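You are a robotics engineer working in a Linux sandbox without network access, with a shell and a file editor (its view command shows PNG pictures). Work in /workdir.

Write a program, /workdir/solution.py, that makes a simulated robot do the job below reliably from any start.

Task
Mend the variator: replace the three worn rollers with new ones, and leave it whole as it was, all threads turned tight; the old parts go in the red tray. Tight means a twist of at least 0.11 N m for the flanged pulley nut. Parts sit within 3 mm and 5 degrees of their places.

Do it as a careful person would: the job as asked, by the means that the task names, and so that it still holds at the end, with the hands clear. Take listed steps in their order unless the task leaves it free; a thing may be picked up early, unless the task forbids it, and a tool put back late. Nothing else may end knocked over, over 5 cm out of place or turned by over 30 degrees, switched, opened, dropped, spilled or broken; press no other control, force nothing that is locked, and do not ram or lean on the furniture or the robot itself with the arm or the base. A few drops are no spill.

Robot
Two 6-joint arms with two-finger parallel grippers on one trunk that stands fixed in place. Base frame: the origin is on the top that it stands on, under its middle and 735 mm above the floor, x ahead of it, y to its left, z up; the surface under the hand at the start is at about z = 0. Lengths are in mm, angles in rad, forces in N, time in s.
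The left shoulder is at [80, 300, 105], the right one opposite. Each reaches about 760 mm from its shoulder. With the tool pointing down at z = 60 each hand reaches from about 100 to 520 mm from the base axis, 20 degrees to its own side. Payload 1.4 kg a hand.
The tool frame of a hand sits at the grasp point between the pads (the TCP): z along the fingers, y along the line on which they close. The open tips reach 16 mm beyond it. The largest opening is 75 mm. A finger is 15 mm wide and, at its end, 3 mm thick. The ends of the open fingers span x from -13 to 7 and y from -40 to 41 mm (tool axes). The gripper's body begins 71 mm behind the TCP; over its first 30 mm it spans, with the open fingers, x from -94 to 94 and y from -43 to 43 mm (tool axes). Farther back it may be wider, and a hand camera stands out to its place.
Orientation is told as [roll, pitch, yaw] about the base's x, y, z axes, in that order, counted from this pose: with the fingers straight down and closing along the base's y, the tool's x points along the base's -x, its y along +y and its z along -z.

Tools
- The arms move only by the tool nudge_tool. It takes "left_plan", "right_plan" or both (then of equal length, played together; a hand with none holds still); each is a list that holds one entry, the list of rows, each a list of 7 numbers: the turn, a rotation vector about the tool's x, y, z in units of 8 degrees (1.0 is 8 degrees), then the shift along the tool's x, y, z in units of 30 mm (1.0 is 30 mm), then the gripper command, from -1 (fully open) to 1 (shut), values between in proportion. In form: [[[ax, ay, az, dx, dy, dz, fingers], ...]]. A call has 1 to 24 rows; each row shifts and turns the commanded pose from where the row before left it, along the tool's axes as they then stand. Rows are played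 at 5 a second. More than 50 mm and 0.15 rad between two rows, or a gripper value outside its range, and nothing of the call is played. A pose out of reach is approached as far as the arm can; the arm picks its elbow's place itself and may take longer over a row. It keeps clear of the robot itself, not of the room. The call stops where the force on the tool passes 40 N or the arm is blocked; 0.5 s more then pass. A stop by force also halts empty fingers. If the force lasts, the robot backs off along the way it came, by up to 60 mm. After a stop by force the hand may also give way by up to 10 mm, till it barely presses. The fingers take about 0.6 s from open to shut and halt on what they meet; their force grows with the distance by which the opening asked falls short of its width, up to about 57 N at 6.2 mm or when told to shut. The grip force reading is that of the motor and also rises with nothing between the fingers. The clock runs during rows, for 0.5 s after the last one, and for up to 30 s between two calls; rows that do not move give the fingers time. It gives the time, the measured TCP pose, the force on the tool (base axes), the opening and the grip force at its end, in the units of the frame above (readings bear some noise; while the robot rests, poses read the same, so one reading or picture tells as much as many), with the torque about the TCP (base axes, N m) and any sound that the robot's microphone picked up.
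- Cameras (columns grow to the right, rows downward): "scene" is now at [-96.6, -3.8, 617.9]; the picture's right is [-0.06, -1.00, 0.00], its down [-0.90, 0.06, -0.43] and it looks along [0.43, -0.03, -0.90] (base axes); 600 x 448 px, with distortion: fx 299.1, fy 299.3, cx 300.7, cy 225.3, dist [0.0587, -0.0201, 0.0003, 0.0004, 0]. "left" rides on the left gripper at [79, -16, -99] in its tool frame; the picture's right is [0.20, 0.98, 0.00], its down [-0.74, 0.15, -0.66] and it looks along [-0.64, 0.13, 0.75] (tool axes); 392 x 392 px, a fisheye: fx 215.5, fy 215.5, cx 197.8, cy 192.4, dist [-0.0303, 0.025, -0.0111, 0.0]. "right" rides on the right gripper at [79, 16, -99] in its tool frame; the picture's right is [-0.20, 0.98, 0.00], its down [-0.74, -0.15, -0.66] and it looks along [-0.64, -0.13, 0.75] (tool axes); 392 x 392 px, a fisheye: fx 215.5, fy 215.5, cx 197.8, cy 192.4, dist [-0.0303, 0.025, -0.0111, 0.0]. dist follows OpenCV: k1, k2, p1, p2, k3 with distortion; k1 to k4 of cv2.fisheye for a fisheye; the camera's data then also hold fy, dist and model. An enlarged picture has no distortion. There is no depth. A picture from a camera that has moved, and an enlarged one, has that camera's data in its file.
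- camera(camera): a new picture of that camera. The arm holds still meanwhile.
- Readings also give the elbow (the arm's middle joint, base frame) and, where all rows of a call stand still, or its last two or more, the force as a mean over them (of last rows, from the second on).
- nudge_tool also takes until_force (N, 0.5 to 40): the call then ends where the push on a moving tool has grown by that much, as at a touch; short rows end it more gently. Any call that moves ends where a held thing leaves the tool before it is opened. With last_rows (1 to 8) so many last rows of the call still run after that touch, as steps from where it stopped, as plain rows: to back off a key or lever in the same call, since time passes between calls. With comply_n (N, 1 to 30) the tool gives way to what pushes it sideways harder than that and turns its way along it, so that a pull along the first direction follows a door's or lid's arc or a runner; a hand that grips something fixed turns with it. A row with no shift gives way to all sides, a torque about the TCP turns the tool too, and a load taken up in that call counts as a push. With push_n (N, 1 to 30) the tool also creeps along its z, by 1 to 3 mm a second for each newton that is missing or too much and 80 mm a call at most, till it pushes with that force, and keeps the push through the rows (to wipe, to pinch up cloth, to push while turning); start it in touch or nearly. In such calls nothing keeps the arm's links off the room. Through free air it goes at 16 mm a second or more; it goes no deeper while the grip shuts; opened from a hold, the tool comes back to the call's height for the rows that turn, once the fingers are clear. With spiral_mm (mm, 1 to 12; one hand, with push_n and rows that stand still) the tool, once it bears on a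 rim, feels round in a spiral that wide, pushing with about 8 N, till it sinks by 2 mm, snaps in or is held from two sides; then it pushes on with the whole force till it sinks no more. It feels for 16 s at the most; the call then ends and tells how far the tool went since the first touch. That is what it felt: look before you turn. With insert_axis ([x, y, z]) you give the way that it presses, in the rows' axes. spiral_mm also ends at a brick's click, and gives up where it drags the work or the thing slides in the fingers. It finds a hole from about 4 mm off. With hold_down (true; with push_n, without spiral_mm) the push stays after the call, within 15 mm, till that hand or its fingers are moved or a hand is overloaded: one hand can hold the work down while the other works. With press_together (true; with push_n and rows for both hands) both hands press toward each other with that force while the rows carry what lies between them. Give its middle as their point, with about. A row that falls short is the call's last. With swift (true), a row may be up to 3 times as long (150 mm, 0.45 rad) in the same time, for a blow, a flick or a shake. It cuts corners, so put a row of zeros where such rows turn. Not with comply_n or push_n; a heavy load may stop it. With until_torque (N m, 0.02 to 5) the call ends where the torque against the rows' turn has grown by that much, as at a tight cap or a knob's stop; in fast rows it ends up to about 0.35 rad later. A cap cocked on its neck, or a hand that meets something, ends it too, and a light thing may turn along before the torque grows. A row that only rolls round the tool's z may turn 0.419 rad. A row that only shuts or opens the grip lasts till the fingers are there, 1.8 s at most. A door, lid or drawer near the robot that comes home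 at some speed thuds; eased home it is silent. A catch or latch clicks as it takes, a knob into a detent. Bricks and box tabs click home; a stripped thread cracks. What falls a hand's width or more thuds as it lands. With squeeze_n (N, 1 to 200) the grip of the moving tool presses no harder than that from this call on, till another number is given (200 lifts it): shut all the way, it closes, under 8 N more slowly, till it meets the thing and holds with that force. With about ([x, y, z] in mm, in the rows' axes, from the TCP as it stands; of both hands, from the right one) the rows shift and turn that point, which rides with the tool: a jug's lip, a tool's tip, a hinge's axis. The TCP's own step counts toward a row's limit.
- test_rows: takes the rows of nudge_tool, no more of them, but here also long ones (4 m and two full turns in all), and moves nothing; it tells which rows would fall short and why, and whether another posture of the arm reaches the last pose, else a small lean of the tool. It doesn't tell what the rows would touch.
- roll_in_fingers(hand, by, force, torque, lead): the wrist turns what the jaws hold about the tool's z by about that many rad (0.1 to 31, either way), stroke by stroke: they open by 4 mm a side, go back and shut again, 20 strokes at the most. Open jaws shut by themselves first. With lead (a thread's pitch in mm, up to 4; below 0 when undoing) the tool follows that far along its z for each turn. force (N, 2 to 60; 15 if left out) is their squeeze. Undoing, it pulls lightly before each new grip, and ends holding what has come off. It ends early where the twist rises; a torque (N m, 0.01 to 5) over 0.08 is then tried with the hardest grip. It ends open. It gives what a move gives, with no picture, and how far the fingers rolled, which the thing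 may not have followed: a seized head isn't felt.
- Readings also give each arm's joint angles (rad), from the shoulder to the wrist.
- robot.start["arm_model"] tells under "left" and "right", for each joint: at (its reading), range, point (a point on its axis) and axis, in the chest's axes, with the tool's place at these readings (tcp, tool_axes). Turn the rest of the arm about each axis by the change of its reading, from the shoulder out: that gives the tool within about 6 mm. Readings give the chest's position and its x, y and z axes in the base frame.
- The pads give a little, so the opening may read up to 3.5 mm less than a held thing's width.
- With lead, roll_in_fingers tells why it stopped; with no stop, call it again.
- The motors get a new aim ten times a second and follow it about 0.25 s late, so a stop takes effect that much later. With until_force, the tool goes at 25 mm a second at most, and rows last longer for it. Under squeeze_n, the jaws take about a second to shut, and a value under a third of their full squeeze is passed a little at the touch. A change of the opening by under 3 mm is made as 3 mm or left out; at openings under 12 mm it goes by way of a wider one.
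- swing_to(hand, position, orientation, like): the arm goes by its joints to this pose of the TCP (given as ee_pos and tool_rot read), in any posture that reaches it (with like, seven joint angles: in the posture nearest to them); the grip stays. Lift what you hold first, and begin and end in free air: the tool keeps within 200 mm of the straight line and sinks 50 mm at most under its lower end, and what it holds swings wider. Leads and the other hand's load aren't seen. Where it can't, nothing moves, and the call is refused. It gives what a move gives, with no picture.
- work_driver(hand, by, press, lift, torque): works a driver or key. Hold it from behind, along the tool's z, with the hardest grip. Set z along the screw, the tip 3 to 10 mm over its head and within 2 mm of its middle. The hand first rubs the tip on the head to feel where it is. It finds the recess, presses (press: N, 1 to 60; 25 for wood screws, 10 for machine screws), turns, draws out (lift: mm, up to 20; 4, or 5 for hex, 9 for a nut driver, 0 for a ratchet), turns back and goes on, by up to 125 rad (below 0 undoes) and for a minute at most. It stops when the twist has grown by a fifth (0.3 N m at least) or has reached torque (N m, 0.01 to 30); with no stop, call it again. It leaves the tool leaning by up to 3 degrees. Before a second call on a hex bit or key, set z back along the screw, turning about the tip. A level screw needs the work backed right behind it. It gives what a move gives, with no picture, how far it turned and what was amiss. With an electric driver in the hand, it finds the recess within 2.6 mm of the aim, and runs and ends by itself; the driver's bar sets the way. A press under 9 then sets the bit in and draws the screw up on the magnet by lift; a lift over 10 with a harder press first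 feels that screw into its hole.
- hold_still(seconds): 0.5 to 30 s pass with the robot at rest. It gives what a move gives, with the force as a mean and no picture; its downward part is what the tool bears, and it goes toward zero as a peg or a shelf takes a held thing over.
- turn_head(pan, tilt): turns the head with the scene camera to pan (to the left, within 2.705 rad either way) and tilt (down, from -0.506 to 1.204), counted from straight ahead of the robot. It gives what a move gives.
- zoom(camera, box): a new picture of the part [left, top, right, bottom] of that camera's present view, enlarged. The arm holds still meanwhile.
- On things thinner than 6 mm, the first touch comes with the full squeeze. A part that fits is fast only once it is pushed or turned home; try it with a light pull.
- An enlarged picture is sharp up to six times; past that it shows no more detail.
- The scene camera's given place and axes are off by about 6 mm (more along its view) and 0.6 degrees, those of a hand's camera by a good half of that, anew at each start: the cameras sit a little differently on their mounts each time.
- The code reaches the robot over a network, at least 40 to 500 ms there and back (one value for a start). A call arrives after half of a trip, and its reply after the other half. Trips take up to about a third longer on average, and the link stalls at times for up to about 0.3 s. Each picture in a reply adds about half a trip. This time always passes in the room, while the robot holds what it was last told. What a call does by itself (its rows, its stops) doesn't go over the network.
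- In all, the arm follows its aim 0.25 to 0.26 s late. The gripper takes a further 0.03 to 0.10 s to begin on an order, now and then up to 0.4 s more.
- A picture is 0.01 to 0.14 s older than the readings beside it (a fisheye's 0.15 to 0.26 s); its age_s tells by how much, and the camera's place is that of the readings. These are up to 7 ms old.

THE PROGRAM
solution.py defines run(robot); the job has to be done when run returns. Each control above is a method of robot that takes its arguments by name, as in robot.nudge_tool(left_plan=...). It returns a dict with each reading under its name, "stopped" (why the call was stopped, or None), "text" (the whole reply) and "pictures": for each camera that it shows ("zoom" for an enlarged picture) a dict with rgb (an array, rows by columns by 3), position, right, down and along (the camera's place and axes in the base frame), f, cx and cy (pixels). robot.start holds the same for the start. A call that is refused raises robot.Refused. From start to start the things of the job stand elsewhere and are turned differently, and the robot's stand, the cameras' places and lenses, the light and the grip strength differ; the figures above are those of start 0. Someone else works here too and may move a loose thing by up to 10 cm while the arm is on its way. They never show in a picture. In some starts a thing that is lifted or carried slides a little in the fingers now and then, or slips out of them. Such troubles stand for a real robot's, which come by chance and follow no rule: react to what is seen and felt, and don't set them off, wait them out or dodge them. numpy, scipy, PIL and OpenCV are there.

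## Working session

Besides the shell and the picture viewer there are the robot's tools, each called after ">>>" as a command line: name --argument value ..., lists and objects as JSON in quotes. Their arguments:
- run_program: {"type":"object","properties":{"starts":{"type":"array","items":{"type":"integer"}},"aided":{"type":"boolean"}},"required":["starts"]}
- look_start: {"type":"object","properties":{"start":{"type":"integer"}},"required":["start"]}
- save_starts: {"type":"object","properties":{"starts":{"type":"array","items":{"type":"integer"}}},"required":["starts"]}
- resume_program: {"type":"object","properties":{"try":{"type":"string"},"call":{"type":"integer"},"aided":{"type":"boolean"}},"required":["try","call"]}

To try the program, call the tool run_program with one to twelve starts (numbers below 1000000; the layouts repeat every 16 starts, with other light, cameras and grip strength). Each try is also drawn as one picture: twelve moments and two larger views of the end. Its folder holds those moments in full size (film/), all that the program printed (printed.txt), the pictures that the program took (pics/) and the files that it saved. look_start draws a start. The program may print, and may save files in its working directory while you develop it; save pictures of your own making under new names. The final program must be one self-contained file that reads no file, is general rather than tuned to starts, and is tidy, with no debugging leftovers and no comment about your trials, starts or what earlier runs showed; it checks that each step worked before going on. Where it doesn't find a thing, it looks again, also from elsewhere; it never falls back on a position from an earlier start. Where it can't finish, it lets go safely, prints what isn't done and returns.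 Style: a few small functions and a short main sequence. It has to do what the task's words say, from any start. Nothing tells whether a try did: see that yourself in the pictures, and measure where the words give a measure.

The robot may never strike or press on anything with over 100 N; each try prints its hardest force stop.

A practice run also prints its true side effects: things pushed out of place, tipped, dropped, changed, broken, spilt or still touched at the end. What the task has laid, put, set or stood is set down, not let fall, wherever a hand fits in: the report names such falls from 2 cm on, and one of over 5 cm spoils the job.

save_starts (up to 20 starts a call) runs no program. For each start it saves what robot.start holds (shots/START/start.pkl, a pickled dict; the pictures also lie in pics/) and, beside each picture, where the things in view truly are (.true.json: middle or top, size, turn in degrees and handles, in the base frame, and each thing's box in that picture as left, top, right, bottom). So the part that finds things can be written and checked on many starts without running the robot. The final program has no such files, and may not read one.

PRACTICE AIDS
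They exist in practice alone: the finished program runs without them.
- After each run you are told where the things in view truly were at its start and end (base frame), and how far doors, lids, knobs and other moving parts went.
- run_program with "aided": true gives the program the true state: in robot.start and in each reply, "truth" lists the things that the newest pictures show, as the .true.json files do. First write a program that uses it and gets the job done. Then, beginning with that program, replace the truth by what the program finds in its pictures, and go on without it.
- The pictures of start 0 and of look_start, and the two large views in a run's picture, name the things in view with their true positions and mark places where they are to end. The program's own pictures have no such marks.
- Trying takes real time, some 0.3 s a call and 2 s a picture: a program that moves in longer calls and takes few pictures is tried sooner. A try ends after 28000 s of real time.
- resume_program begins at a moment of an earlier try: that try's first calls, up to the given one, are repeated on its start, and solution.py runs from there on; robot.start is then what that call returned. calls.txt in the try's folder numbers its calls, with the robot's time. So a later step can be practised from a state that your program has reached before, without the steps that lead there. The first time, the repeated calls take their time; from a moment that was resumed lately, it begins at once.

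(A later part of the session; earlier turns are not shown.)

```bash
cd /workdir && ls && wc -l src/*.py dev/*.py
```

```text
dev
pics
runs
shots
solution.py
src
start0
    93 src/a_geom.py
   215 src/b_vision.py
   252 src/c_hand.py
   150 src/d_scene.py
   183 src/e_job.py
   202 src/f_rollers.py
    28 src/g_main.py
    43 dev/base.py
     3 dev/build.py
  1123 dev/core.py
     4 dev/devsol.py
   147 dev/dv.py
     6 dev/ed.py
    32 dev/fit.py
    33 dev/kin.py
    44 dev/loc.py
    12 dev/mont.py
     8 dev/rp.py
     6 dev/sv.py
    12 dev/t1.py
     5 dev/t10.py
    18 dev/t11.py
     4 dev/t12.py
    20 dev/t13.py
    10 dev/t14.py
    23 dev/t15.py
    19 dev/t16.py
    10 dev/t17.py
    12 dev/t18.py
    38 dev/t19.py
    62 dev/t2.py
     6 dev/t20.py
    21 dev/t21.py
     5 dev/t22.py
     6 dev/t23.py
    12 dev/t24.py
    12 dev/t3.py
    38 dev/t4.py
    22 dev/t5.py
    19 dev/t6.py
    17 dev/t7.py
    29 dev/t8.py
     5 dev/t9.py
  1123 dev/v1_solution.py
    15 dev/views.py
    59 dev/vis.py
  4206 total
```

```bash
cd /workdir && cat src/a_geom.py src/b_vision.py
```

```text
"""Mends a scooter variator: nut and ramp plate off, worn rollers out, new ones in, plate and nut back on.

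Lengths are in mm and angles in rad; poses are 4 x 4 matrices. The arms' readings are some millimetres and degrees
off, so each hand keeps an estimate of its error, which it renews whenever its camera sees the variator.
"""
import itertools
from collections import namedtuple

import cv2
import numpy as np
from scipy.ndimage import map_coordinates
from scipy.spatial.transform import Rotation

UP = np.array([0., 0., 1.])
DOWN = np.diag([-1., 1., -1.])
TIP = 16.


class Mishap(Exception):
    """A try has failed; the step may look again and start anew."""


class Trouble(Exception):
    """A step has failed for good."""


# ---------------------------------------------------------------- poses

def turn(vector):
    return cv2.Rodrigues(np.asarray(vector, float))[0]


def pose(position=(0, 0, 0), rotation=np.eye(3)):
    T = np.eye(4)
    T[:3, :3], T[:3, 3] = rotation, position
    return T


def upright(position, yaw=0.):
    return pose(position, turn(yaw * UP))


def hand_pose(point, yaw, pitch=0., lean=0., short=0.):
    """The tool's pose with the fingertips this short of a point; pitch is about the line on which they close."""
    return pose(point, turn(yaw * UP) @ turn([0, pitch, 0]) @ DOWN @ turn([lean, 0, 0])) @ pose([0, 0, -TIP - short])


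def place(T, points):
    return np.asarray(points, float) @ T[:3, :3].T + T[:3, 3]


def moved(T, step):
    """T shifted by step[:3] and turned on the spot by step[3:], both in the base's axes."""
    step = np.r_[step, np.zeros(6 - len(step))]
    return pose(T[:3, 3] + step[:3], turn(step[3:]) @ T[:3, :3])


def step_to(A, B):
    return np.r_[B[:3, 3] - A[:3, 3], Rotation.from_matrix(B[:3, :3] @ A[:3, :3].T).as_rotvec()]


def carried(offset):
    """The matrix that takes a small step of a body at one point to its step at another point, offset from it."""
    M = np.eye(6)
    M[:3, 3:] = np.cross(np.eye(3), offset).T
    return M


def wrap(angle, period=2 * np.pi):
    return (angle + period / 2) % period - period / 2


def heading(vector):
    return np.arctan2(vector[1], vector[0])


def apart(a, b):
    """The distance between points as seen from above."""
    return np.linalg.norm(np.asarray(a)[..., :2] - np.asarray(b)[..., :2], axis=-1)


def flat(angle):
    return np.array([np.cos(angle), np.sin(angle), 0.])


def spread(*sigmas):
    return np.diag(np.square(sigmas))


def grid(*ranges):
    return np.array(list(itertools.product(*ranges)), float)


# ---------------------------------------------------------------- shapes
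# A shape is a list of convex parts, each covering those before it: (corners, colour, sign). The sign tells whether
# the part shows more (1) or less (-1) of the colour than what lies around it, or either (0); a part without a colour
# only covers. A shape may also be a function that gives such a list for the place from which it is seen.

def drum(radius, *heights, at=(0, 0), sides=48):
    angles = np.arange(sides) * 2 * np.pi / sides
    return np.array([[at[0] + radius * np.cos(a), at[1] + radius * np.sin(a), z] for z in heights for a in angles])


# A finger's cross-sections in the tool's frame: z, least x, most x, thickness.
FINGER = np.array([(16, -5.1, 4.5, 3), (15.5, -5.5, 6.3, 3), (-9, -25.3, 7.5, 6.5), (-29, -44, 9, 15),
                   (-41, -62, 10, 20), (-52, -98, 11, 25), (-68, -98, 11, 26)])


def fingers(opening):
    """The corners of the two fingers' convex pieces in the tool's frame, beginning with their ends."""
    return [np.array([(x, side * (opening / 2 + y), z) for z, *xs, thick in FINGER[a:b] for x in xs for y in (0.15, thick)])
            for a, b in ((0, 3), (2, 5), (4, 7)) for side in (-1, 1)]


def hand_points(opening, above=0):
    """Points all over the fingers from this far above their tips, the gripper's body and its camera."""
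    cuts = [[np.interp(-z, -FINGER[:, 0], column) for column in FINGER.T] for z in np.arange(TIP - above, -68, -3)]
    points = [grid(np.linspace(low, high, int(high - low) // 5 + 2), side * (opening / 2 + np.array([0, thick / 2, thick])), [z])
              for z, low, high, thick in cuts for side in (-1, 1)]
    body = grid(np.linspace(-94, 15, 12), np.linspace(-43, 43, 9), (-68, -100))
    return np.vstack([*points, body, grid((64, 82, 100), (-32, -11, 11, 32), (-86, -118))])


def around(count, parts):
    """The parts, repeated evenly round the z axis."""
    return [(place(upright((0, 0, 0), k * 2 * np.pi / count), corners), colour, sign)
            for corners, colour, sign in parts for k in range(count)]


def roller(eye, colour='green', sign=1):
    """A roller about its middle, with its axis along z."""
    end = np.sign(eye[2]) * 7.5
    body = np.vstack([drum(9.97, -6.6, 6.6, sides=32), drum(9.2, -7.4, 7.4, sides=32)])
    return [(body, colour, sign)] + [(drum(6.9, end, sides=24), colour, -sign)] * int(abs(eye[2]) > 25)


CHANNEL_R, CHANNEL_Z, PLATE_Z, NUT_Z, SHAFT_Z, PITCH = 29.5, 70., 77., 101., 114., 1.25
LYING = pose(rotation=turn([np.pi / 2, 0, 0]))
BOLTS = [(drum(5.3, 10, 12.4, at=at, sides=12), 'blue', -1) for at in grid((-59, 59), (-59, 59))]
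BODY = [(grid((-70, 70), (-70, 70), (0, 8)), 'blue', 1), *BOLTS, (drum(57.5, 32), None, 0),
        (drum(57.5, 57.3), 'light', 1), (drum(50.85, 73.25), 'light', 1)]
SHAFT = [(drum(11, 70, 88), None, 0), (drum(7, 88, SHAFT_Z), None, 0)]
COVERED = [*BODY, (drum(47.7, 79.4), None, 0), (drum(14, 90, 115), None, 0)]
WALLS = [(place(upright((0, 0, 0), np.pi / 6), grid((20, 45), (8.7 * side, 10.9 * side), [69.5])), 'light', 0)
         for side in (-1, 1)]
RIBS = [*around(6, WALLS), *SHAFT]
POSTS = [*around(3, [(grid((40, 48), (-1.75, 1.75), (74, 87)), 'light', 0)]), *SHAFT]
NUT = [(drum(13.6, 0.3, 2), 'gold', 1), (drum(10.97, 2, 14, sides=6), 'gold', 1), (drum(6.2, 14), 'gold', -1)]
GUIDE = np.vstack([grid((39, 47.7), [3], (0, 6.2)), grid((39, 47.7), [6], [6.2]), [(39, 6, 5), (47.7, 6, 2.4)]])
PLATE = [(drum(47.6, 0.3, 2.4), 'blue', 1), (drum(14, 12, 24), None, 0),
         *around(3, [(grid((39, 49), (-3.1, 3.1), [4]), 'blue', -1)]),
         *around(3, [(GUIDE * [1, side, 1], 'light', 0) for side in (-1, 1)])]


# ---------------------------------------------------------------- pictures

def signed(sign, values):
    return sign * values if sign else np.abs(values)


class View:
    """An enlarged picture, the pose of its camera, and the parts that hide things in it."""

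    def __init__(self, picture, camera, covers=()):
        self.camera, self.covers = camera, list(covers)
        self.f, self.middle = picture['f'], np.array([picture['cx'], picture['cy']])
        r, g, b = cv2.GaussianBlur(picture['rgb'].astype(np.float32), (0, 0), 0.7).transpose(2, 0, 1)
        self.colours = dict(light=(r + g + b) / 3, blue=b - r, gold=(r + g) / 2 - b, green=g - (r + b) / 2,
                            red=r - (g + b) / 2, warm=r)
        self.size = np.array(r.shape[::-1])

    def project(self, points):
        seen = (points - self.camera[:3, 3]) @ self.camera[:3, :3]
        return self.f * seen[..., :2] / np.maximum(seen[..., 2:], 1) + self.middle

    def point_at(self, pixel, height):
        ray = self.camera[:3, :3] @ np.r_[(np.asarray(pixel) - self.middle) / self.f, 1]
        return self.camera[:3, 3] + ray * (height - self.camera[2, 3]) / min(ray[2], -0.01)

    def sample(self, colour, pixels):
        return map_coordinates(self.colours[colour], [pixels[..., 1], pixels[..., 0]], order=1, mode='nearest')

    def share(self, colour, points):
        pixels = self.project(points)
        return self.sample(colour, pixels) / (self.sample('light', pixels) + 8)

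    def shows(self, points, covers=()):
        """Which of the points are in the picture and not behind a cover."""
        hidden = np.zeros(self.size[::-1], np.uint8)
        for cover in [*self.covers, *covers]:
            cv2.fillConvexPoly(hidden, self.hull(cover)[1].round().astype(np.int32), 1)
        pixels = self.project(points)
        return self.holds(pixels) & (map_coordinates(hidden, [pixels[..., 1], pixels[..., 0]], order=0) == 0)

    def holds(self, pixels, margin=3):
        return ((pixels >= margin) & (pixels < self.size - 1 - margin)).all(-1)

    def hull(self, corners):
        pixels = self.project(corners).clip(-2e4, 2e4)
        order = cv2.convexHull(pixels.astype(np.float32), returnPoints=False)[:, 0]
        return corners[order], pixels[order]

    def outline(self, shape, T, spacing=5):
        """The shape's visible edges: for each part its points, their outward pixel normals, colour and sign."""
        hidden, edges = np.zeros(self.size[::-1], np.uint8), []
        shape = shape(place(np.linalg.inv(T), self.camera[:3, 3])) if callable(shape) else shape
        parts = [(place(T, corners), colour, sign) for corners, colour, sign in shape]
        for corners, colour, sign in reversed(parts + [(cover, None, 0) for cover in self.covers]):
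            ends, pixels = self.hull(corners)
            if colour:
                sides = np.roll(pixels, -1, 0) - pixels
                run = np.r_[0, np.cumsum(np.linalg.norm(sides, axis=1))]
                at = np.interp(np.arange(0.5, run[-1], max(spacing, run[-1] / 400)), run, np.arange(len(run)))
                k = at.astype(int)
                points = ends[k] + (at - k)[:, None] * (np.roll(ends, -1, 0) - ends)[k]
                normals = sides[k][:, ::-1] * [1, -1] / np.diff(run)[k, None]
                u = self.project(points)
                free = self.holds(u)
                free[free] = hidden[tuple(u[free].round().astype(int).T[::-1])] == 0
                edges.append((points[free], normals[free], colour, sign))
            cv2.fillConvexPoly(hidden, pixels.round().astype(np.int32), 1)
            cv2.polylines(hidden, [pixels.round().astype(np.int32)], True, 1, 4)
        return edges

    def contrast(self, colour, pixels, normals, gap):
        inner, outer = pixels - gap * normals, pixels + gap * normals
        level = (self.sample('light', inner) + self.sample('light', outer)) / 2 + 15
        return (self.sample(colour, inner) - self.sample(colour, outer)) / level

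    def scores(self, shape, T, steps=np.zeros((1, 6)), gap=2.):
        """How well the shape's edges show, from -1 to 1, with T moved by each of the small steps."""
        marks = []
        for points, normals, colour, sign in self.outline(shape, T, 3 + gap):
            shifted = points + steps[:, None, :3] + np.cross(steps[:, None, 3:], points - T[:3, 3])
            marks.append(np.tanh(3 * signed(sign, self.contrast(colour, self.project(shifted), normals, gap))))
        marks = np.concatenate(marks, 1)
        return marks.sum(1) / max(marks.shape[1], 10)

    def find(self, shape, guesses, doubt, tries=4):
        """Seeks the shape around the guesses, as far as their covariance allows. Gives what fit gives."""
        steps = np.random.default_rng(0).multivariate_normal(np.zeros(6), 2 * doubt, 300 + 2000 // len(guesses))
        steps[0] = 0
        middle = guesses[0][:3, 3]
        gap = np.clip(0.3 * self.project(middle + steps[:, :3]).std(0).max(), 2, 14)
        marks = np.array([self.scores(shape, T, steps, gap) for T in guesses])
        reaches = [reach for reach in (18, 12, 8, 5) if reach < 2 * gap] + [3, 3, 2, 2]
        fits = [self.fit(shape, guesses[k], doubt, moved(guesses[k], steps[j]), reaches)
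                for k, j in zip(*np.unravel_index(np.argsort(-marks, None)[:tries], marks.shape))]
        return max(fits, key=lambda fit: fit[2])

    def match(self, shape, T, reach):
        """Seeks each edge point of the shape within reach pixels: points, normals, pixels found, how many sought."""
        offsets = np.arange(-reach - 0.5, reach + 0.6, 0.5)
        found, sought = [], 0
        for points, normals, colour, sign in self.outline(shape, T):
            line = self.project(points)[:, None] + offsets[:, None] * normals[:, None]
            rise = signed(sign, self.sample(colour, line - 0.5 * normals[:, None])
                          - self.sample(colour, line + 0.5 * normals[:, None]))
            k = np.argmax(rise * np.exp(-0.5 * (offsets / reach) ** 2), 1).clip(1, len(offsets) - 2)
            i = np.arange(len(k))
            before, peak, after = rise[i, k - 1], rise[i, k], rise[i, k + 1]
            fine = 0.25 * np.clip((before - after) / np.minimum(before - 2 * peak + after, -1e-6), -2, 2)
            pixels = line[i, k] + fine[:, None] * normals
            good = signed(sign, self.contrast(colour, pixels, normals, 1.5)) > 0.07
            good &= peak >= 0.9 * np.maximum(before, after)
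            found.append((points[good], normals[good], pixels[good]))
            sought += len(points)
        return *map(np.concatenate, zip(*found)), sought

    def fit(self, shape, guess, doubt, start=None, reaches=(8, 5, 3, 2, 2)):
        """Lays the shape onto its edges, given a guess with its covariance: pose, covariance, share of edges met."""
        T, prior = guess if start is None else start, np.linalg.inv(doubt)
        tiny = np.array([0.05] * 3 + [5e-4] * 3)
        for reach in reaches:
            points, normals, pixels, sought = self.match(shape, T, reach)
            own = place(np.linalg.inv(T), points)

            def misses(T):
                return ((self.project(place(T, own)) - pixels) * normals).sum(1)

            for _ in range(4):
                miss = misses(T)
                slope = np.array([misses(moved(T, step)) - miss for step in np.diag(tiny)]).T / tiny
                weight = 1 / (1 + (miss / max(0.4, reach / 5)) ** 2) / max(0.7, reach / 3) ** 2
                firmness = slope.T * weight @ slope + prior
                T = moved(T, np.linalg.solve(firmness, prior @ step_to(T, guess) - slope.T * weight @ miss))
        return T, np.linalg.inv(firmness), np.sum(np.abs(misses(T)) < 0.8 + self.f / 2000) / max(sought, 20)


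def lens_pose(picture):
    axes = np.array([picture['right'], picture['down'], picture['along']], float).T
    return pose(picture['position'], Rotation.from_matrix(axes).as_matrix())


def enlarge(robot, name, camera, points):
    """An enlarged picture of the part of a camera's view that holds the points."""
    lens = robot.start['pictures'][name]
    seen = place(np.linalg.inv(camera), points)
    off = np.linalg.norm(seen[:, :2], axis=1, keepdims=True) + 1e-9
    angle = np.arctan2(off, seen[:, 2:])
    radius = angle if lens.get('model') == 'fisheye' else np.tan(np.minimum(angle, 1.3))
    size = np.array(lens['rgb'].shape[1::-1])
    pixels = (lens['f'] * radius * seen[:, :2] / off + [lens['cx'], lens['cy']]).clip(0, size)
    extent = size * np.clip(max(np.ptp(pixels, axis=0) / size), 1 / 6, 1)
    corner = ((pixels.min(0) + pixels.max(0) - extent) / 2).clip(0, size - extent)
    return robot.zoom(camera=name, box=[int(v) for v in (*corner, *(corner + extent))])['pictures']['zoom']
```

```bash
cd /workdir && cat src/c_hand.py src/d_scene.py
```

```text
# ---------------------------------------------------------------- hands

class Hand:
    """One arm with its gripper and camera. All poses given to it and by it are true ones, as far as it knows."""

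    JOINTS = [0, 1, 3, 4, 5, 6]
    PLAY = np.radians([0.2, 0.15, 0.2, 0.3, 0.3, 0.3])
    STICKING = np.radians([0.08, 0.48, 0.32, 0.2, 0.15, 0.14])  # how far a joint's aim must lead for it to move
    JUMPS = np.radians([0, 1, 0, 0, 0.5, 0])  # a joint that starts with a jump is not used for less than this

    def __init__(self, robot, side):
        self.robot, self.side, self.reply, self.grip = robot, side, robot.start, -1.
        model, chest = robot.start['arm_model'][side], np.array(robot.start['chest position'])
        self.axes, self.pivots, self.rest, self.limits = (np.array(model[key])[self.JOINTS]
                                                          for key in ('axis', 'point', 'at', 'range'))
        self.pivots += chest
        self.home, self.goal, self.lead = self.reading, self.reading, np.zeros(6)
        self.load, self.held = 0., []  # the width and the corners of what it holds
        self.mount = np.linalg.inv(self.reading) @ lens_pose(robot.start['pictures'][side])
        # The error's terms: joint offsets, sag, play, the tool's own offset, and that of the whole bench.
        self.error = np.zeros(30)
        self.doubt = spread(*np.radians([1, 1, 1, 1.5, 2.5, 3.5]), *np.radians([0, 1, 5, 10, 5, 0]) / 1000, *self.PLAY,
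                            1, 1, 1, *[0.007] * 3, 4, 4, 2, 0.005, 0.005, 0.012)

    def tell(self, name):
        return np.array(self.reply[f'{self.side}_{name}'], float)

    @property
    def reading(self):
        return pose(self.tell('ee_pos'), Rotation.from_euler('xyz', self.tell('tool_rot')).as_matrix() @ DOWN)

    @property
    def joints(self):
        return self.tell('joint angles')[self.JOINTS]

    @property
    def opening(self):
        return float(self.tell('gripper_width'))

    @property
    def pose(self):
        return moved(self.reading, self.error_terms(self.joints) @ self.error)

    def bearing(self, point):
        return heading(point - self.pivots[0])

    def chain(self, joints):
        """The tool's pose at these joint angles, and its step for a turn of each joint."""
        T, axes, pivots = np.eye(4), [], []
        for axis, pivot, angle in zip(self.axes, self.pivots, joints - self.rest):
            axes.append(T[:3, :3] @ axis)
            pivots.append(place(T, pivot))
            R = turn(axis * angle)
            T = T @ pose(pivot - R @ pivot, R)
        T = T @ self.home
        return T, np.c_[np.cross(axes, T[:3, 3] - np.array(pivots)), axes].T

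    def error_terms(self, joints):
        T, J = self.chain(joints)
        lever = (carried(T[:3, :3] @ [-44, 0, -90]) @ J)[2]
        return np.hstack([J, J * lever, J, np.kron(np.eye(2), T[:3, :3]), carried(T[:3, 3] - [250, 0, 0])])

    def solve(self, T):
        """The joint readings that bring the tool to T, and how far they stay from their limits (below 0: out of reach)."""
        bearing = self.bearing(T[:3, 3])
        roll = wrap(heading(T[:3, 1]) - np.pi / 2 - bearing)
        joints = np.array([bearing * self.axes[0, 2], 0.3, 1.5, 1.3, np.pi / 2, roll * self.axes[5, 2]])
        for _ in range(25):
            at, J = self.chain(joints)
            miss = step_to(moved(at, self.error_terms(joints) @ self.error), T)
            change = np.linalg.lstsq(J, miss, rcond=None)[0]
            joints = joints + change / max(1, np.abs(change).max() / 0.4)
            if np.abs(change).max() < 2e-4:
                return joints, min(np.min(joints - self.limits[:, 0]), np.min(self.limits[:, 1] - joints))
        return joints, -1.

    def reaches(self, *poses, slack=0.03):
        return all(self.solve(T)[1] > slack for T in poses)

    def leaned(self, T):
        """T, with the fingers leaning away from the shoulder if the wrist cannot bend far enough for it."""
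        for _ in range(30):
            joints, slack = self.solve(T)
            if joints[3] < self.limits[3, 1] - 0.02 and slack > -1:
                break
            T = moved(T, np.r_[0, 0, 0, -0.02 * flat(self.bearing(T[:3, 3]) + np.pi / 2)])
        return T

    def call(self, name, **arguments):
        before = self.joints
        self.reply = getattr(self.robot, name)(**arguments)
        change = np.linalg.norm(self.joints - before)
        keep = np.ones(30)
        keep[12:18] = np.exp(-change / 0.6)
        self.error *= keep
        self.doubt *= np.outer(keep, keep)
        self.doubt[12:18, 12:18] += spread(*self.PLAY) * (1 - keep[12] ** 2 + min(0.1, change * 20))
        if self.load and self.opening < self.load - 5:
            self.load, self.held = 0., []
            raise Mishap(f'something slipped out of the {self.side} hand')
        return self.reply['stopped']

    def rows(self, aims):
        steps = [step_to(np.eye(4), np.linalg.inv(A) @ B) for A, B in itertools.pairwise(aims)]
        return [[*map(float, np.r_[step[3:] / np.radians(8), step[:3] / 30]), float(self.grip)] for step in steps]

    def play(self, aims, **options):
        """Plays the steps between these aims and a row of rest. Tells why it was stopped, if it was."""
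        rows = self.rows([*aims, aims[-1]])
        for first in range(0, len(rows), 24):
            if stopped := self.call('nudge_tool', **{f'{self.side}_plan': [rows[first:first + 24]]}, **options):
                return stopped
        return None

    def spare(self, way):
        """The way in joint angles, with the jumpy joints left still if they would barely move."""
        still = np.ptp(way, axis=0) < self.JUMPS
        T, J = self.chain(way[-1])
        J = np.diag([1, 1, 1, 30, 30, 30]) @ carried(TIP * T[:3, 2]) @ J
        dropped = (way - way[0]) * still
        return way - dropped + dropped @ (np.linalg.pinv(J * ~still) @ J).T

    def follow(self, poses, pace=30., swing=0.138, **options):
        """Moves by as much as lies between these poses, one after the other, by pace mm and swing rad a row at most."""
        way, self.goal = [self.solve(poses[0])[0]], poses[-1]
        for A, B in itertools.pairwise(poses):
            whole = step_to(A, B)
            count = int(max(np.linalg.norm(whole[:3]) / pace, np.linalg.norm(whole[3:]) / swing)) + 1
            way += [self.solve(moved(A, whole * (k + 1) / count))[0] for k in range(count)]
        aims = [self.chain(way[0] + self.lead)[0]]
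        for before, after in itertools.pairwise(self.spare(np.array(way))):
            self.lead = np.clip(self.lead + 5 * (after - before), -self.STICKING, self.STICKING)
            aims.append(self.chain(after + self.lead)[0])
        stopped = self.play(aims, **options)
        if stopped and not options:
            raise Mishap(f'the {self.side} arm was stopped: {stopped}')
        return stopped

    @property
    def miss(self):
        """The step from where the fingertips are to where they were last sent."""
        return step_to(self.pose @ pose(TIP * UP), self.goal @ pose(TIP * UP))

    def lift(self, height, pace=8.):
        pressed = moved(self.pose, min(0, self.miss[2]) * UP)
        self.follow([pressed, self.leaned(moved(self.pose, height * UP))], pace)

    def ease(self, start, T, *heights):
        """Creeps down the last bit to T, which the sticking joints follow best."""
        self.follow([start] + [moved(T, height * UP) for height in (*heights, 3, 2, 1.5, 1, 0.5, 0)], 8)

    def go(self, T, within=np.inf):
        """Comes down to T; till the fingertips are that near, it rises a little and comes again."""
        self.ease(self.pose, T)
        for _ in range(3):
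            if np.linalg.norm(self.miss * [1, 1, 0.35, 8, 8, 25]) > within:
                self.ease(moved(self.pose, 0.25 * self.miss), T, 8, 8)

    def lower(self, T):
        """Goes slowly down to T, pressing a little if need be. Tells whether it got there."""
        for _ in range(3):
            self.follow([self.pose, T], 1.5)
            if self.miss[2] > -1.5:
                break
        return self.miss[2] > -3

    def aloft(self, T):
        """T at the travelling height, well away from the mast and from the arm's own foot."""
        at = np.r_[T[:2, 3], max(T[2, 3], 155)]
        for centre, radius in ((np.zeros(3), 150), (self.pivots[0], 195)) * 3:
            at += max(0, radius - apart(at, centre)) * flat(heading(at - centre))
        return self.leaned(pose(at, T[:3, :3]))

    def route(self, start, end):
        """The poses on the way up from start, across and down to end."""
        ends = [self.aloft(T) for T in (start, end)]
        first, last = (self.solve(T)[0] for T in ends)
        count = int(max(np.abs(last - first).max() / 0.26, apart(ends[0][:3, 3], ends[1][:3, 3]) / 64)) + 1
        across = []
        for part in np.linspace(0, 1, count + 1)[1:-1]:
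            joints = first + part * (last - first)
            turned = moved(self.chain(joints)[0], self.error_terms(joints) @ self.error)
            across.append(self.aloft(pose(ends[0][:3, 3] * (1 - part) + ends[1][:3, 3] * part, turned[:3, :3])))
        up, down = (self.leaned(moved(T, max(0, 95 - T[2, 3]) * UP)) for T in (start, end))
        return [start, up, ends[0], *across, ends[1], down, self.leaned(end)]

    def travel(self, T):
        self.follow(self.route(self.pose, T), 33)

    def allows(self, T):
        """Whether the arm can travel to T and move a little there without meeting the robot itself."""
        if not self.reaches(T, moved(T, 20 * UP)):
            return False
        way = self.route(self.pose, T) + [moved(T, 5 * flat(angle)) for angle in np.arange(4) * np.pi / 2]
        aims = [self.chain(self.solve(P)[0])[0] for P in way[:1] + way[1:][-24:]]
        return 'every row is in reach' in self.robot.test_rows(**{f'{self.side}_plan': [self.rows(aims)]})

    def open_to(self, width):
        self.load, self.held, self.grip = 0., [], 1 - 2 * min(width, 75) / 75
        self.play([pose()])

    def take(self, width, force=40):
        """Shuts the fingers on a thing of this width."""
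        self.grip = 1.
        self.play([pose()], squeeze_n=force)
        if abs(self.opening - width) > 2.5:
            raise Mishap(f'the {self.side} fingers shut to {self.opening} mm, not {width}')
        self.load = self.opening

    def look(self, points):
        T = self.pose
        picture = enlarge(self.robot, self.side, T @ self.mount, points)
        return View(picture, T @ self.mount, [place(T, part) for part in fingers(self.opening) + self.held])

    def locate(self, shape, radius, guesses, doubt, least=0.4):
        """The pose of a thing of this radius near the guesses, from a new picture."""
        margin = radius + 2.5 * np.sqrt(doubt.diagonal()[:3].max())
        view = self.look(guesses[0][:3, 3] + np.vstack([drum(margin, 0, sides=8), drum(12, -10, 16, sides=4)]))
        T, _, met = view.find(shape, guesses, doubt)
        self.met = met
        if met < least:
            raise Mishap(f'the {self.side} camera does not show the part where it should be')
        return T

    def find_fingers(self):
        """Learns where the camera sits from where it shows the open fingertips."""
        parts = fingers(self.opening)
        shape = [(part, 'warm', -1) for part in parts[:2]] + [(part, None, 0) for part in parts[2:]]
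        view = View(enlarge(self.robot, self.side, self.mount, grid((25, -20), (-55, 55), [TIP])), self.mount)
        T, _, met = view.find(shape, [pose()], spread(3.5, 3.5, 3.5, 1e-4, 1e-4, 1e-4))
        if met > 0.6:
            self.mount = np.linalg.inv(T) @ self.mount
        return met > 0.6

    def sight(self, shape, T, also=np.zeros((0, 3))):
        """Looks at a shape whose pose is known and learns the arm's error from it. Gives the view, or None."""
        view = self.look(np.vstack([place(T, drum(82, 0, sides=8)), place(T, drum(58, 95, sides=8)), also]))
        slope = -carried(T[:3, 3] - self.pose[:3, 3]) @ self.error_terms(self.joints)
        doubt = slope @ self.doubt @ slope.T + spread(*[0.05] * 3, *[3e-4] * 3)
        seen, left, met = view.find(shape, [T], doubt)
        self.met = met
        if met < 0.4:
            return None
        gain = self.doubt @ slope.T @ np.linalg.inv(doubt)
        self.doubt = self.doubt - gain @ (doubt - left) @ gain.T
        back, true = T @ np.linalg.inv(seen), T @ np.linalg.inv(seen) @ self.pose
        for _ in range(2):
            self.error = self.error - gain @ carried(T[:3, 3] - true[:3, 3]) @ step_to(self.pose, true)
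        view.camera, view.covers = back @ view.camera, [place(back, cover) for cover in view.covers]
        return view


# ---------------------------------------------------------------- the bench as the head sees it

CELL = 3.


def head_view(robot, camera, points):
    return View(enlarge(robot, 'scene', camera, points), camera)


def find_variator(robot):
    """The variator's pose and the true pose of the head's camera, or None."""
    camera = lens_pose(robot.camera(camera='scene')['pictures']['scene'])
    view = head_view(robot, camera, grid((40, 520), (-330, 330), [0]))
    steps = grid(np.arange(-140, 190, 5), np.arange(-260, 260, 5), *[[0]] * 4)
    turns = [upright([250, 0, 0], yaw) for yaw in np.radians(np.arange(-45, 45, 6))]
    marks = np.array([view.scores(COVERED, T, steps, 4) for T in turns])
    k, j = np.unravel_index(marks.argmax(), marks.shape)
    rough = moved(turns[k], steps[j])
    view = head_view(robot, camera, place(rough, drum(115, 0, 90, sides=8)))
    seen, _, met = view.find(COVERED, [rough], spread(6, 6, 4, 0.008, 0.008, 0.06))
    if met < 0.5:
        return None
    # The variator stands upright on the table, so what is seen of its height and tilt is the camera's error.
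    off = carried(camera[:3, 3] - seen[:3, 3])
    doubt = np.linalg.inv(off) @ spread(3.5, 3.5, 4.5, 0.006, 0.006, 0.006) @ np.linalg.inv(off).T
    tilt = step_to(upright([*seen[:2, 3], 0], heading(seen[:3, 0])), seen)[2:5]
    true = moved(seen, -doubt[:, 2:5] @ np.linalg.solve(doubt[2:5, 2:5], tilt))
    variator = upright([*true[:2, 3], 0], heading(true[:3, 0]))
    return variator, variator @ np.linalg.inv(seen) @ camera


def cells(low, high, height=0.):
    """A level grid of points between two corners."""
    steps = [np.arange(a, b, CELL) for a, b in zip(low[:2], high[:2])]
    return np.dstack(np.meshgrid(*steps, [height], indexing='ij'))


def depth_in(mask):
    """For each cell of a grid, how far it lies inside the mask."""
    return CELL * cv2.distanceTransform(mask.astype(np.uint8), cv2.DIST_L2, 5).clip(0, 1000)


def tray_spot(view, points):
    """The point with the most red around it, and how far that reaches."""
    room = depth_in(np.pad(view.shows(points) & (view.share('red', points) > 0.6), 1))[1:-1, 1:-1]
    best = np.unravel_index(cv2.GaussianBlur(room, (0, 0), 1.5).argmax(), room.shape)
    return points[best], room[best]


def green_spots(view, variator):
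    """Where the picture shows green things of a roller's size outside the variator, the plainest first."""
    green = view.colours['green'] > 0.25 * (view.colours['light'] + 8)
    count, labels, stats, middles = cv2.connectedComponentsWithStats(
        cv2.morphologyEx(green.astype(np.uint8), cv2.MORPH_CLOSE, np.ones((3, 3))))
    spots = []
    for area, middle in zip(stats[1:, cv2.CC_STAT_AREA], middles[1:]):
        at = view.point_at(middle, 12)
        size = area * (((at - view.camera[:3, 3]) @ view.camera[:3, 2]) / view.f) ** 2
        on_wood = np.mean(view.share('blue', at + drum(24, 0)) < -0.2) > 0.25
        inside = apart(view.point_at(middle, CHANNEL_Z), variator[:3, 3]) < 46
        if not inside and size > (60 if on_wood else 200) and apart(at, (0, 0)) < 560:
            spots.append((min(size, 250), at))
    return [at for _, at in sorted(spots, key=lambda spot: -spot[0])]


class Bench:
    """The two hands and what is known of the things before them."""

    def __init__(self, robot):
        self.robot, self.hands = robot, [Hand(robot, side) for side in ('left', 'right')]
        self.ready, self.away, self.parked, self.shape, self.posts = set(), set(), {}, COVERED, 0.
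        for pan, tilt in (robot.start['head pan, tilt'], (0, 1.05), (0.3, 1.1), (-0.3, 1.1)):
            if not np.allclose((pan, tilt), robot.start['head pan, tilt']):
                robot.turn_head(pan=pan, tilt=tilt)
            if found := find_variator(robot):
                break
        else:
            raise Trouble('the variator was not found')
        self.variator, self.eye = found
        self.axis = self.variator[:3, 3]
        self.main = min(self.hands, key=lambda hand: apart(hand.pivots[0], self.axis))
        self.table = cells((0, -420), (560, 420))

    def survey(self):
        """Maps from the head's picture how much bare table lies round each point, and how high things may stand."""
        view = head_view(self.robot, self.eye, grid((30, 480), (-380, 380), [0]))
        light = np.log(view.sample('light', view.project(self.table)) + 8)
        tones = cv2.GaussianBlur(np.dstack([view.share(c, self.table) for c in ('blue', 'green')] + [light]), (0, 0), 1)
        blue, green, light = np.abs(tones - np.median(tones[20:120, 70:-70], (0, 1))).transpose(2, 0, 1)
        wood = (blue < 0.2) & (green < 0.11) & view.shows(self.table)
        bare = wood & (green < 0.037) & (light < 0.7)
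        low = wood | (green > 0.2)
        self.room = depth_in(bare)
        self.heights = np.where(bare, 0, np.where(low, 25, np.maximum(55, 1.5 * depth_in(~low))))
        self.heights[~view.shows(self.table, [place(self.variator, np.vstack([drum(100, 0), drum(55, 100)]))])] = 0
        return view

    def clearance(self, points):
        """How far these points stay from the variator."""
        solids = [(self.axis, radius, top) for radius, top in ((57.5, 57.5), (51, 73.3), (11, 88), (7, SHAFT_Z))]
        solids += [(self.axis + out * flat(self.posts + k * 2 * np.pi / 3), 1.8, 89) for k in range(3) for out in (41, 44, 47)]
        return min(np.maximum(apart(points, at) - radius, points[:, 2] - top).min() for at, radius, top in solids)

    def crowding(self, points):
        """The share of these points that may lie within other things."""
        i, j = ((points[:, :2] - self.table[0, 0, :2]) / CELL).round().astype(int).clip(0, np.array(self.room.shape) - 1).T
        return np.mean(points[:, 2] < self.heights[i, j] + 5)

    def rest(self, *hands):
        for hand in self.away & set(hands):
            hand.travel(hand.home)
            self.away.remove(hand)

    def use(self, hand):
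        """Gives the bench to this hand. The first time, it learns its errors from three views of the variator."""
        self.rest(*set(self.hands) - {hand})
        self.away.add(hand)
        if hand not in self.ready:
            for angle in (0, 1.2, -1.2):
                hand.travel(hand_pose(self.axis + 142 * UP, hand.bearing(self.axis) + angle))
                if angle == 0 and not hand.find_fingers():
                    raise Mishap(f'the {hand.side} camera does not show the fingers')
                self.sight(hand)
            self.ready.add(hand)
        return hand

    def sight(self, hand):
        """Renews the hand's errors and, while the variator is open, how its sheave is turned."""
        view = hand.sight(self.shape, self.variator) or hand.sight(self.shape, self.variator)
        if not view:
            raise Mishap(f'the {hand.side} camera does not show the variator')
        if self.shape is not COVERED:
            T, _, met = view.find(RIBS, [upright(self.axis, self.posts)], spread(*[0.2] * 3, 1e-3, 1e-3, 0.08))
            self.posts = heading(T[:3, 0]) if met > 0.4 else self.posts
        return view

    def channel(self, k):
        """The frame of a roller's place, with x outward along its channel."""
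        return upright(self.axis, self.posts + np.radians(30 + 60 * k)) @ pose([CHANNEL_R, 0, CHANNEL_Z])

    def free_spots(self, radius, near):
        """Points of the table with bare room for a thing of this radius, the roomiest and nearest first."""
        points, room = self.table[::4, ::4].reshape(-1, 3), self.room[::4, ::4].ravel()
        cost = 0.15 * apart(points, near) - np.minimum(room, radius + 30)
        usable = (room > radius + 6) & (apart(points, (0, 0)) > 125) & (points[:, 0] > 50) & (points[:, 0] < 400)
        for hand in self.hands:
            usable &= apart(points, hand.pivots[0]) > 160
        return points[usable][np.argsort(cost[usable])]
```

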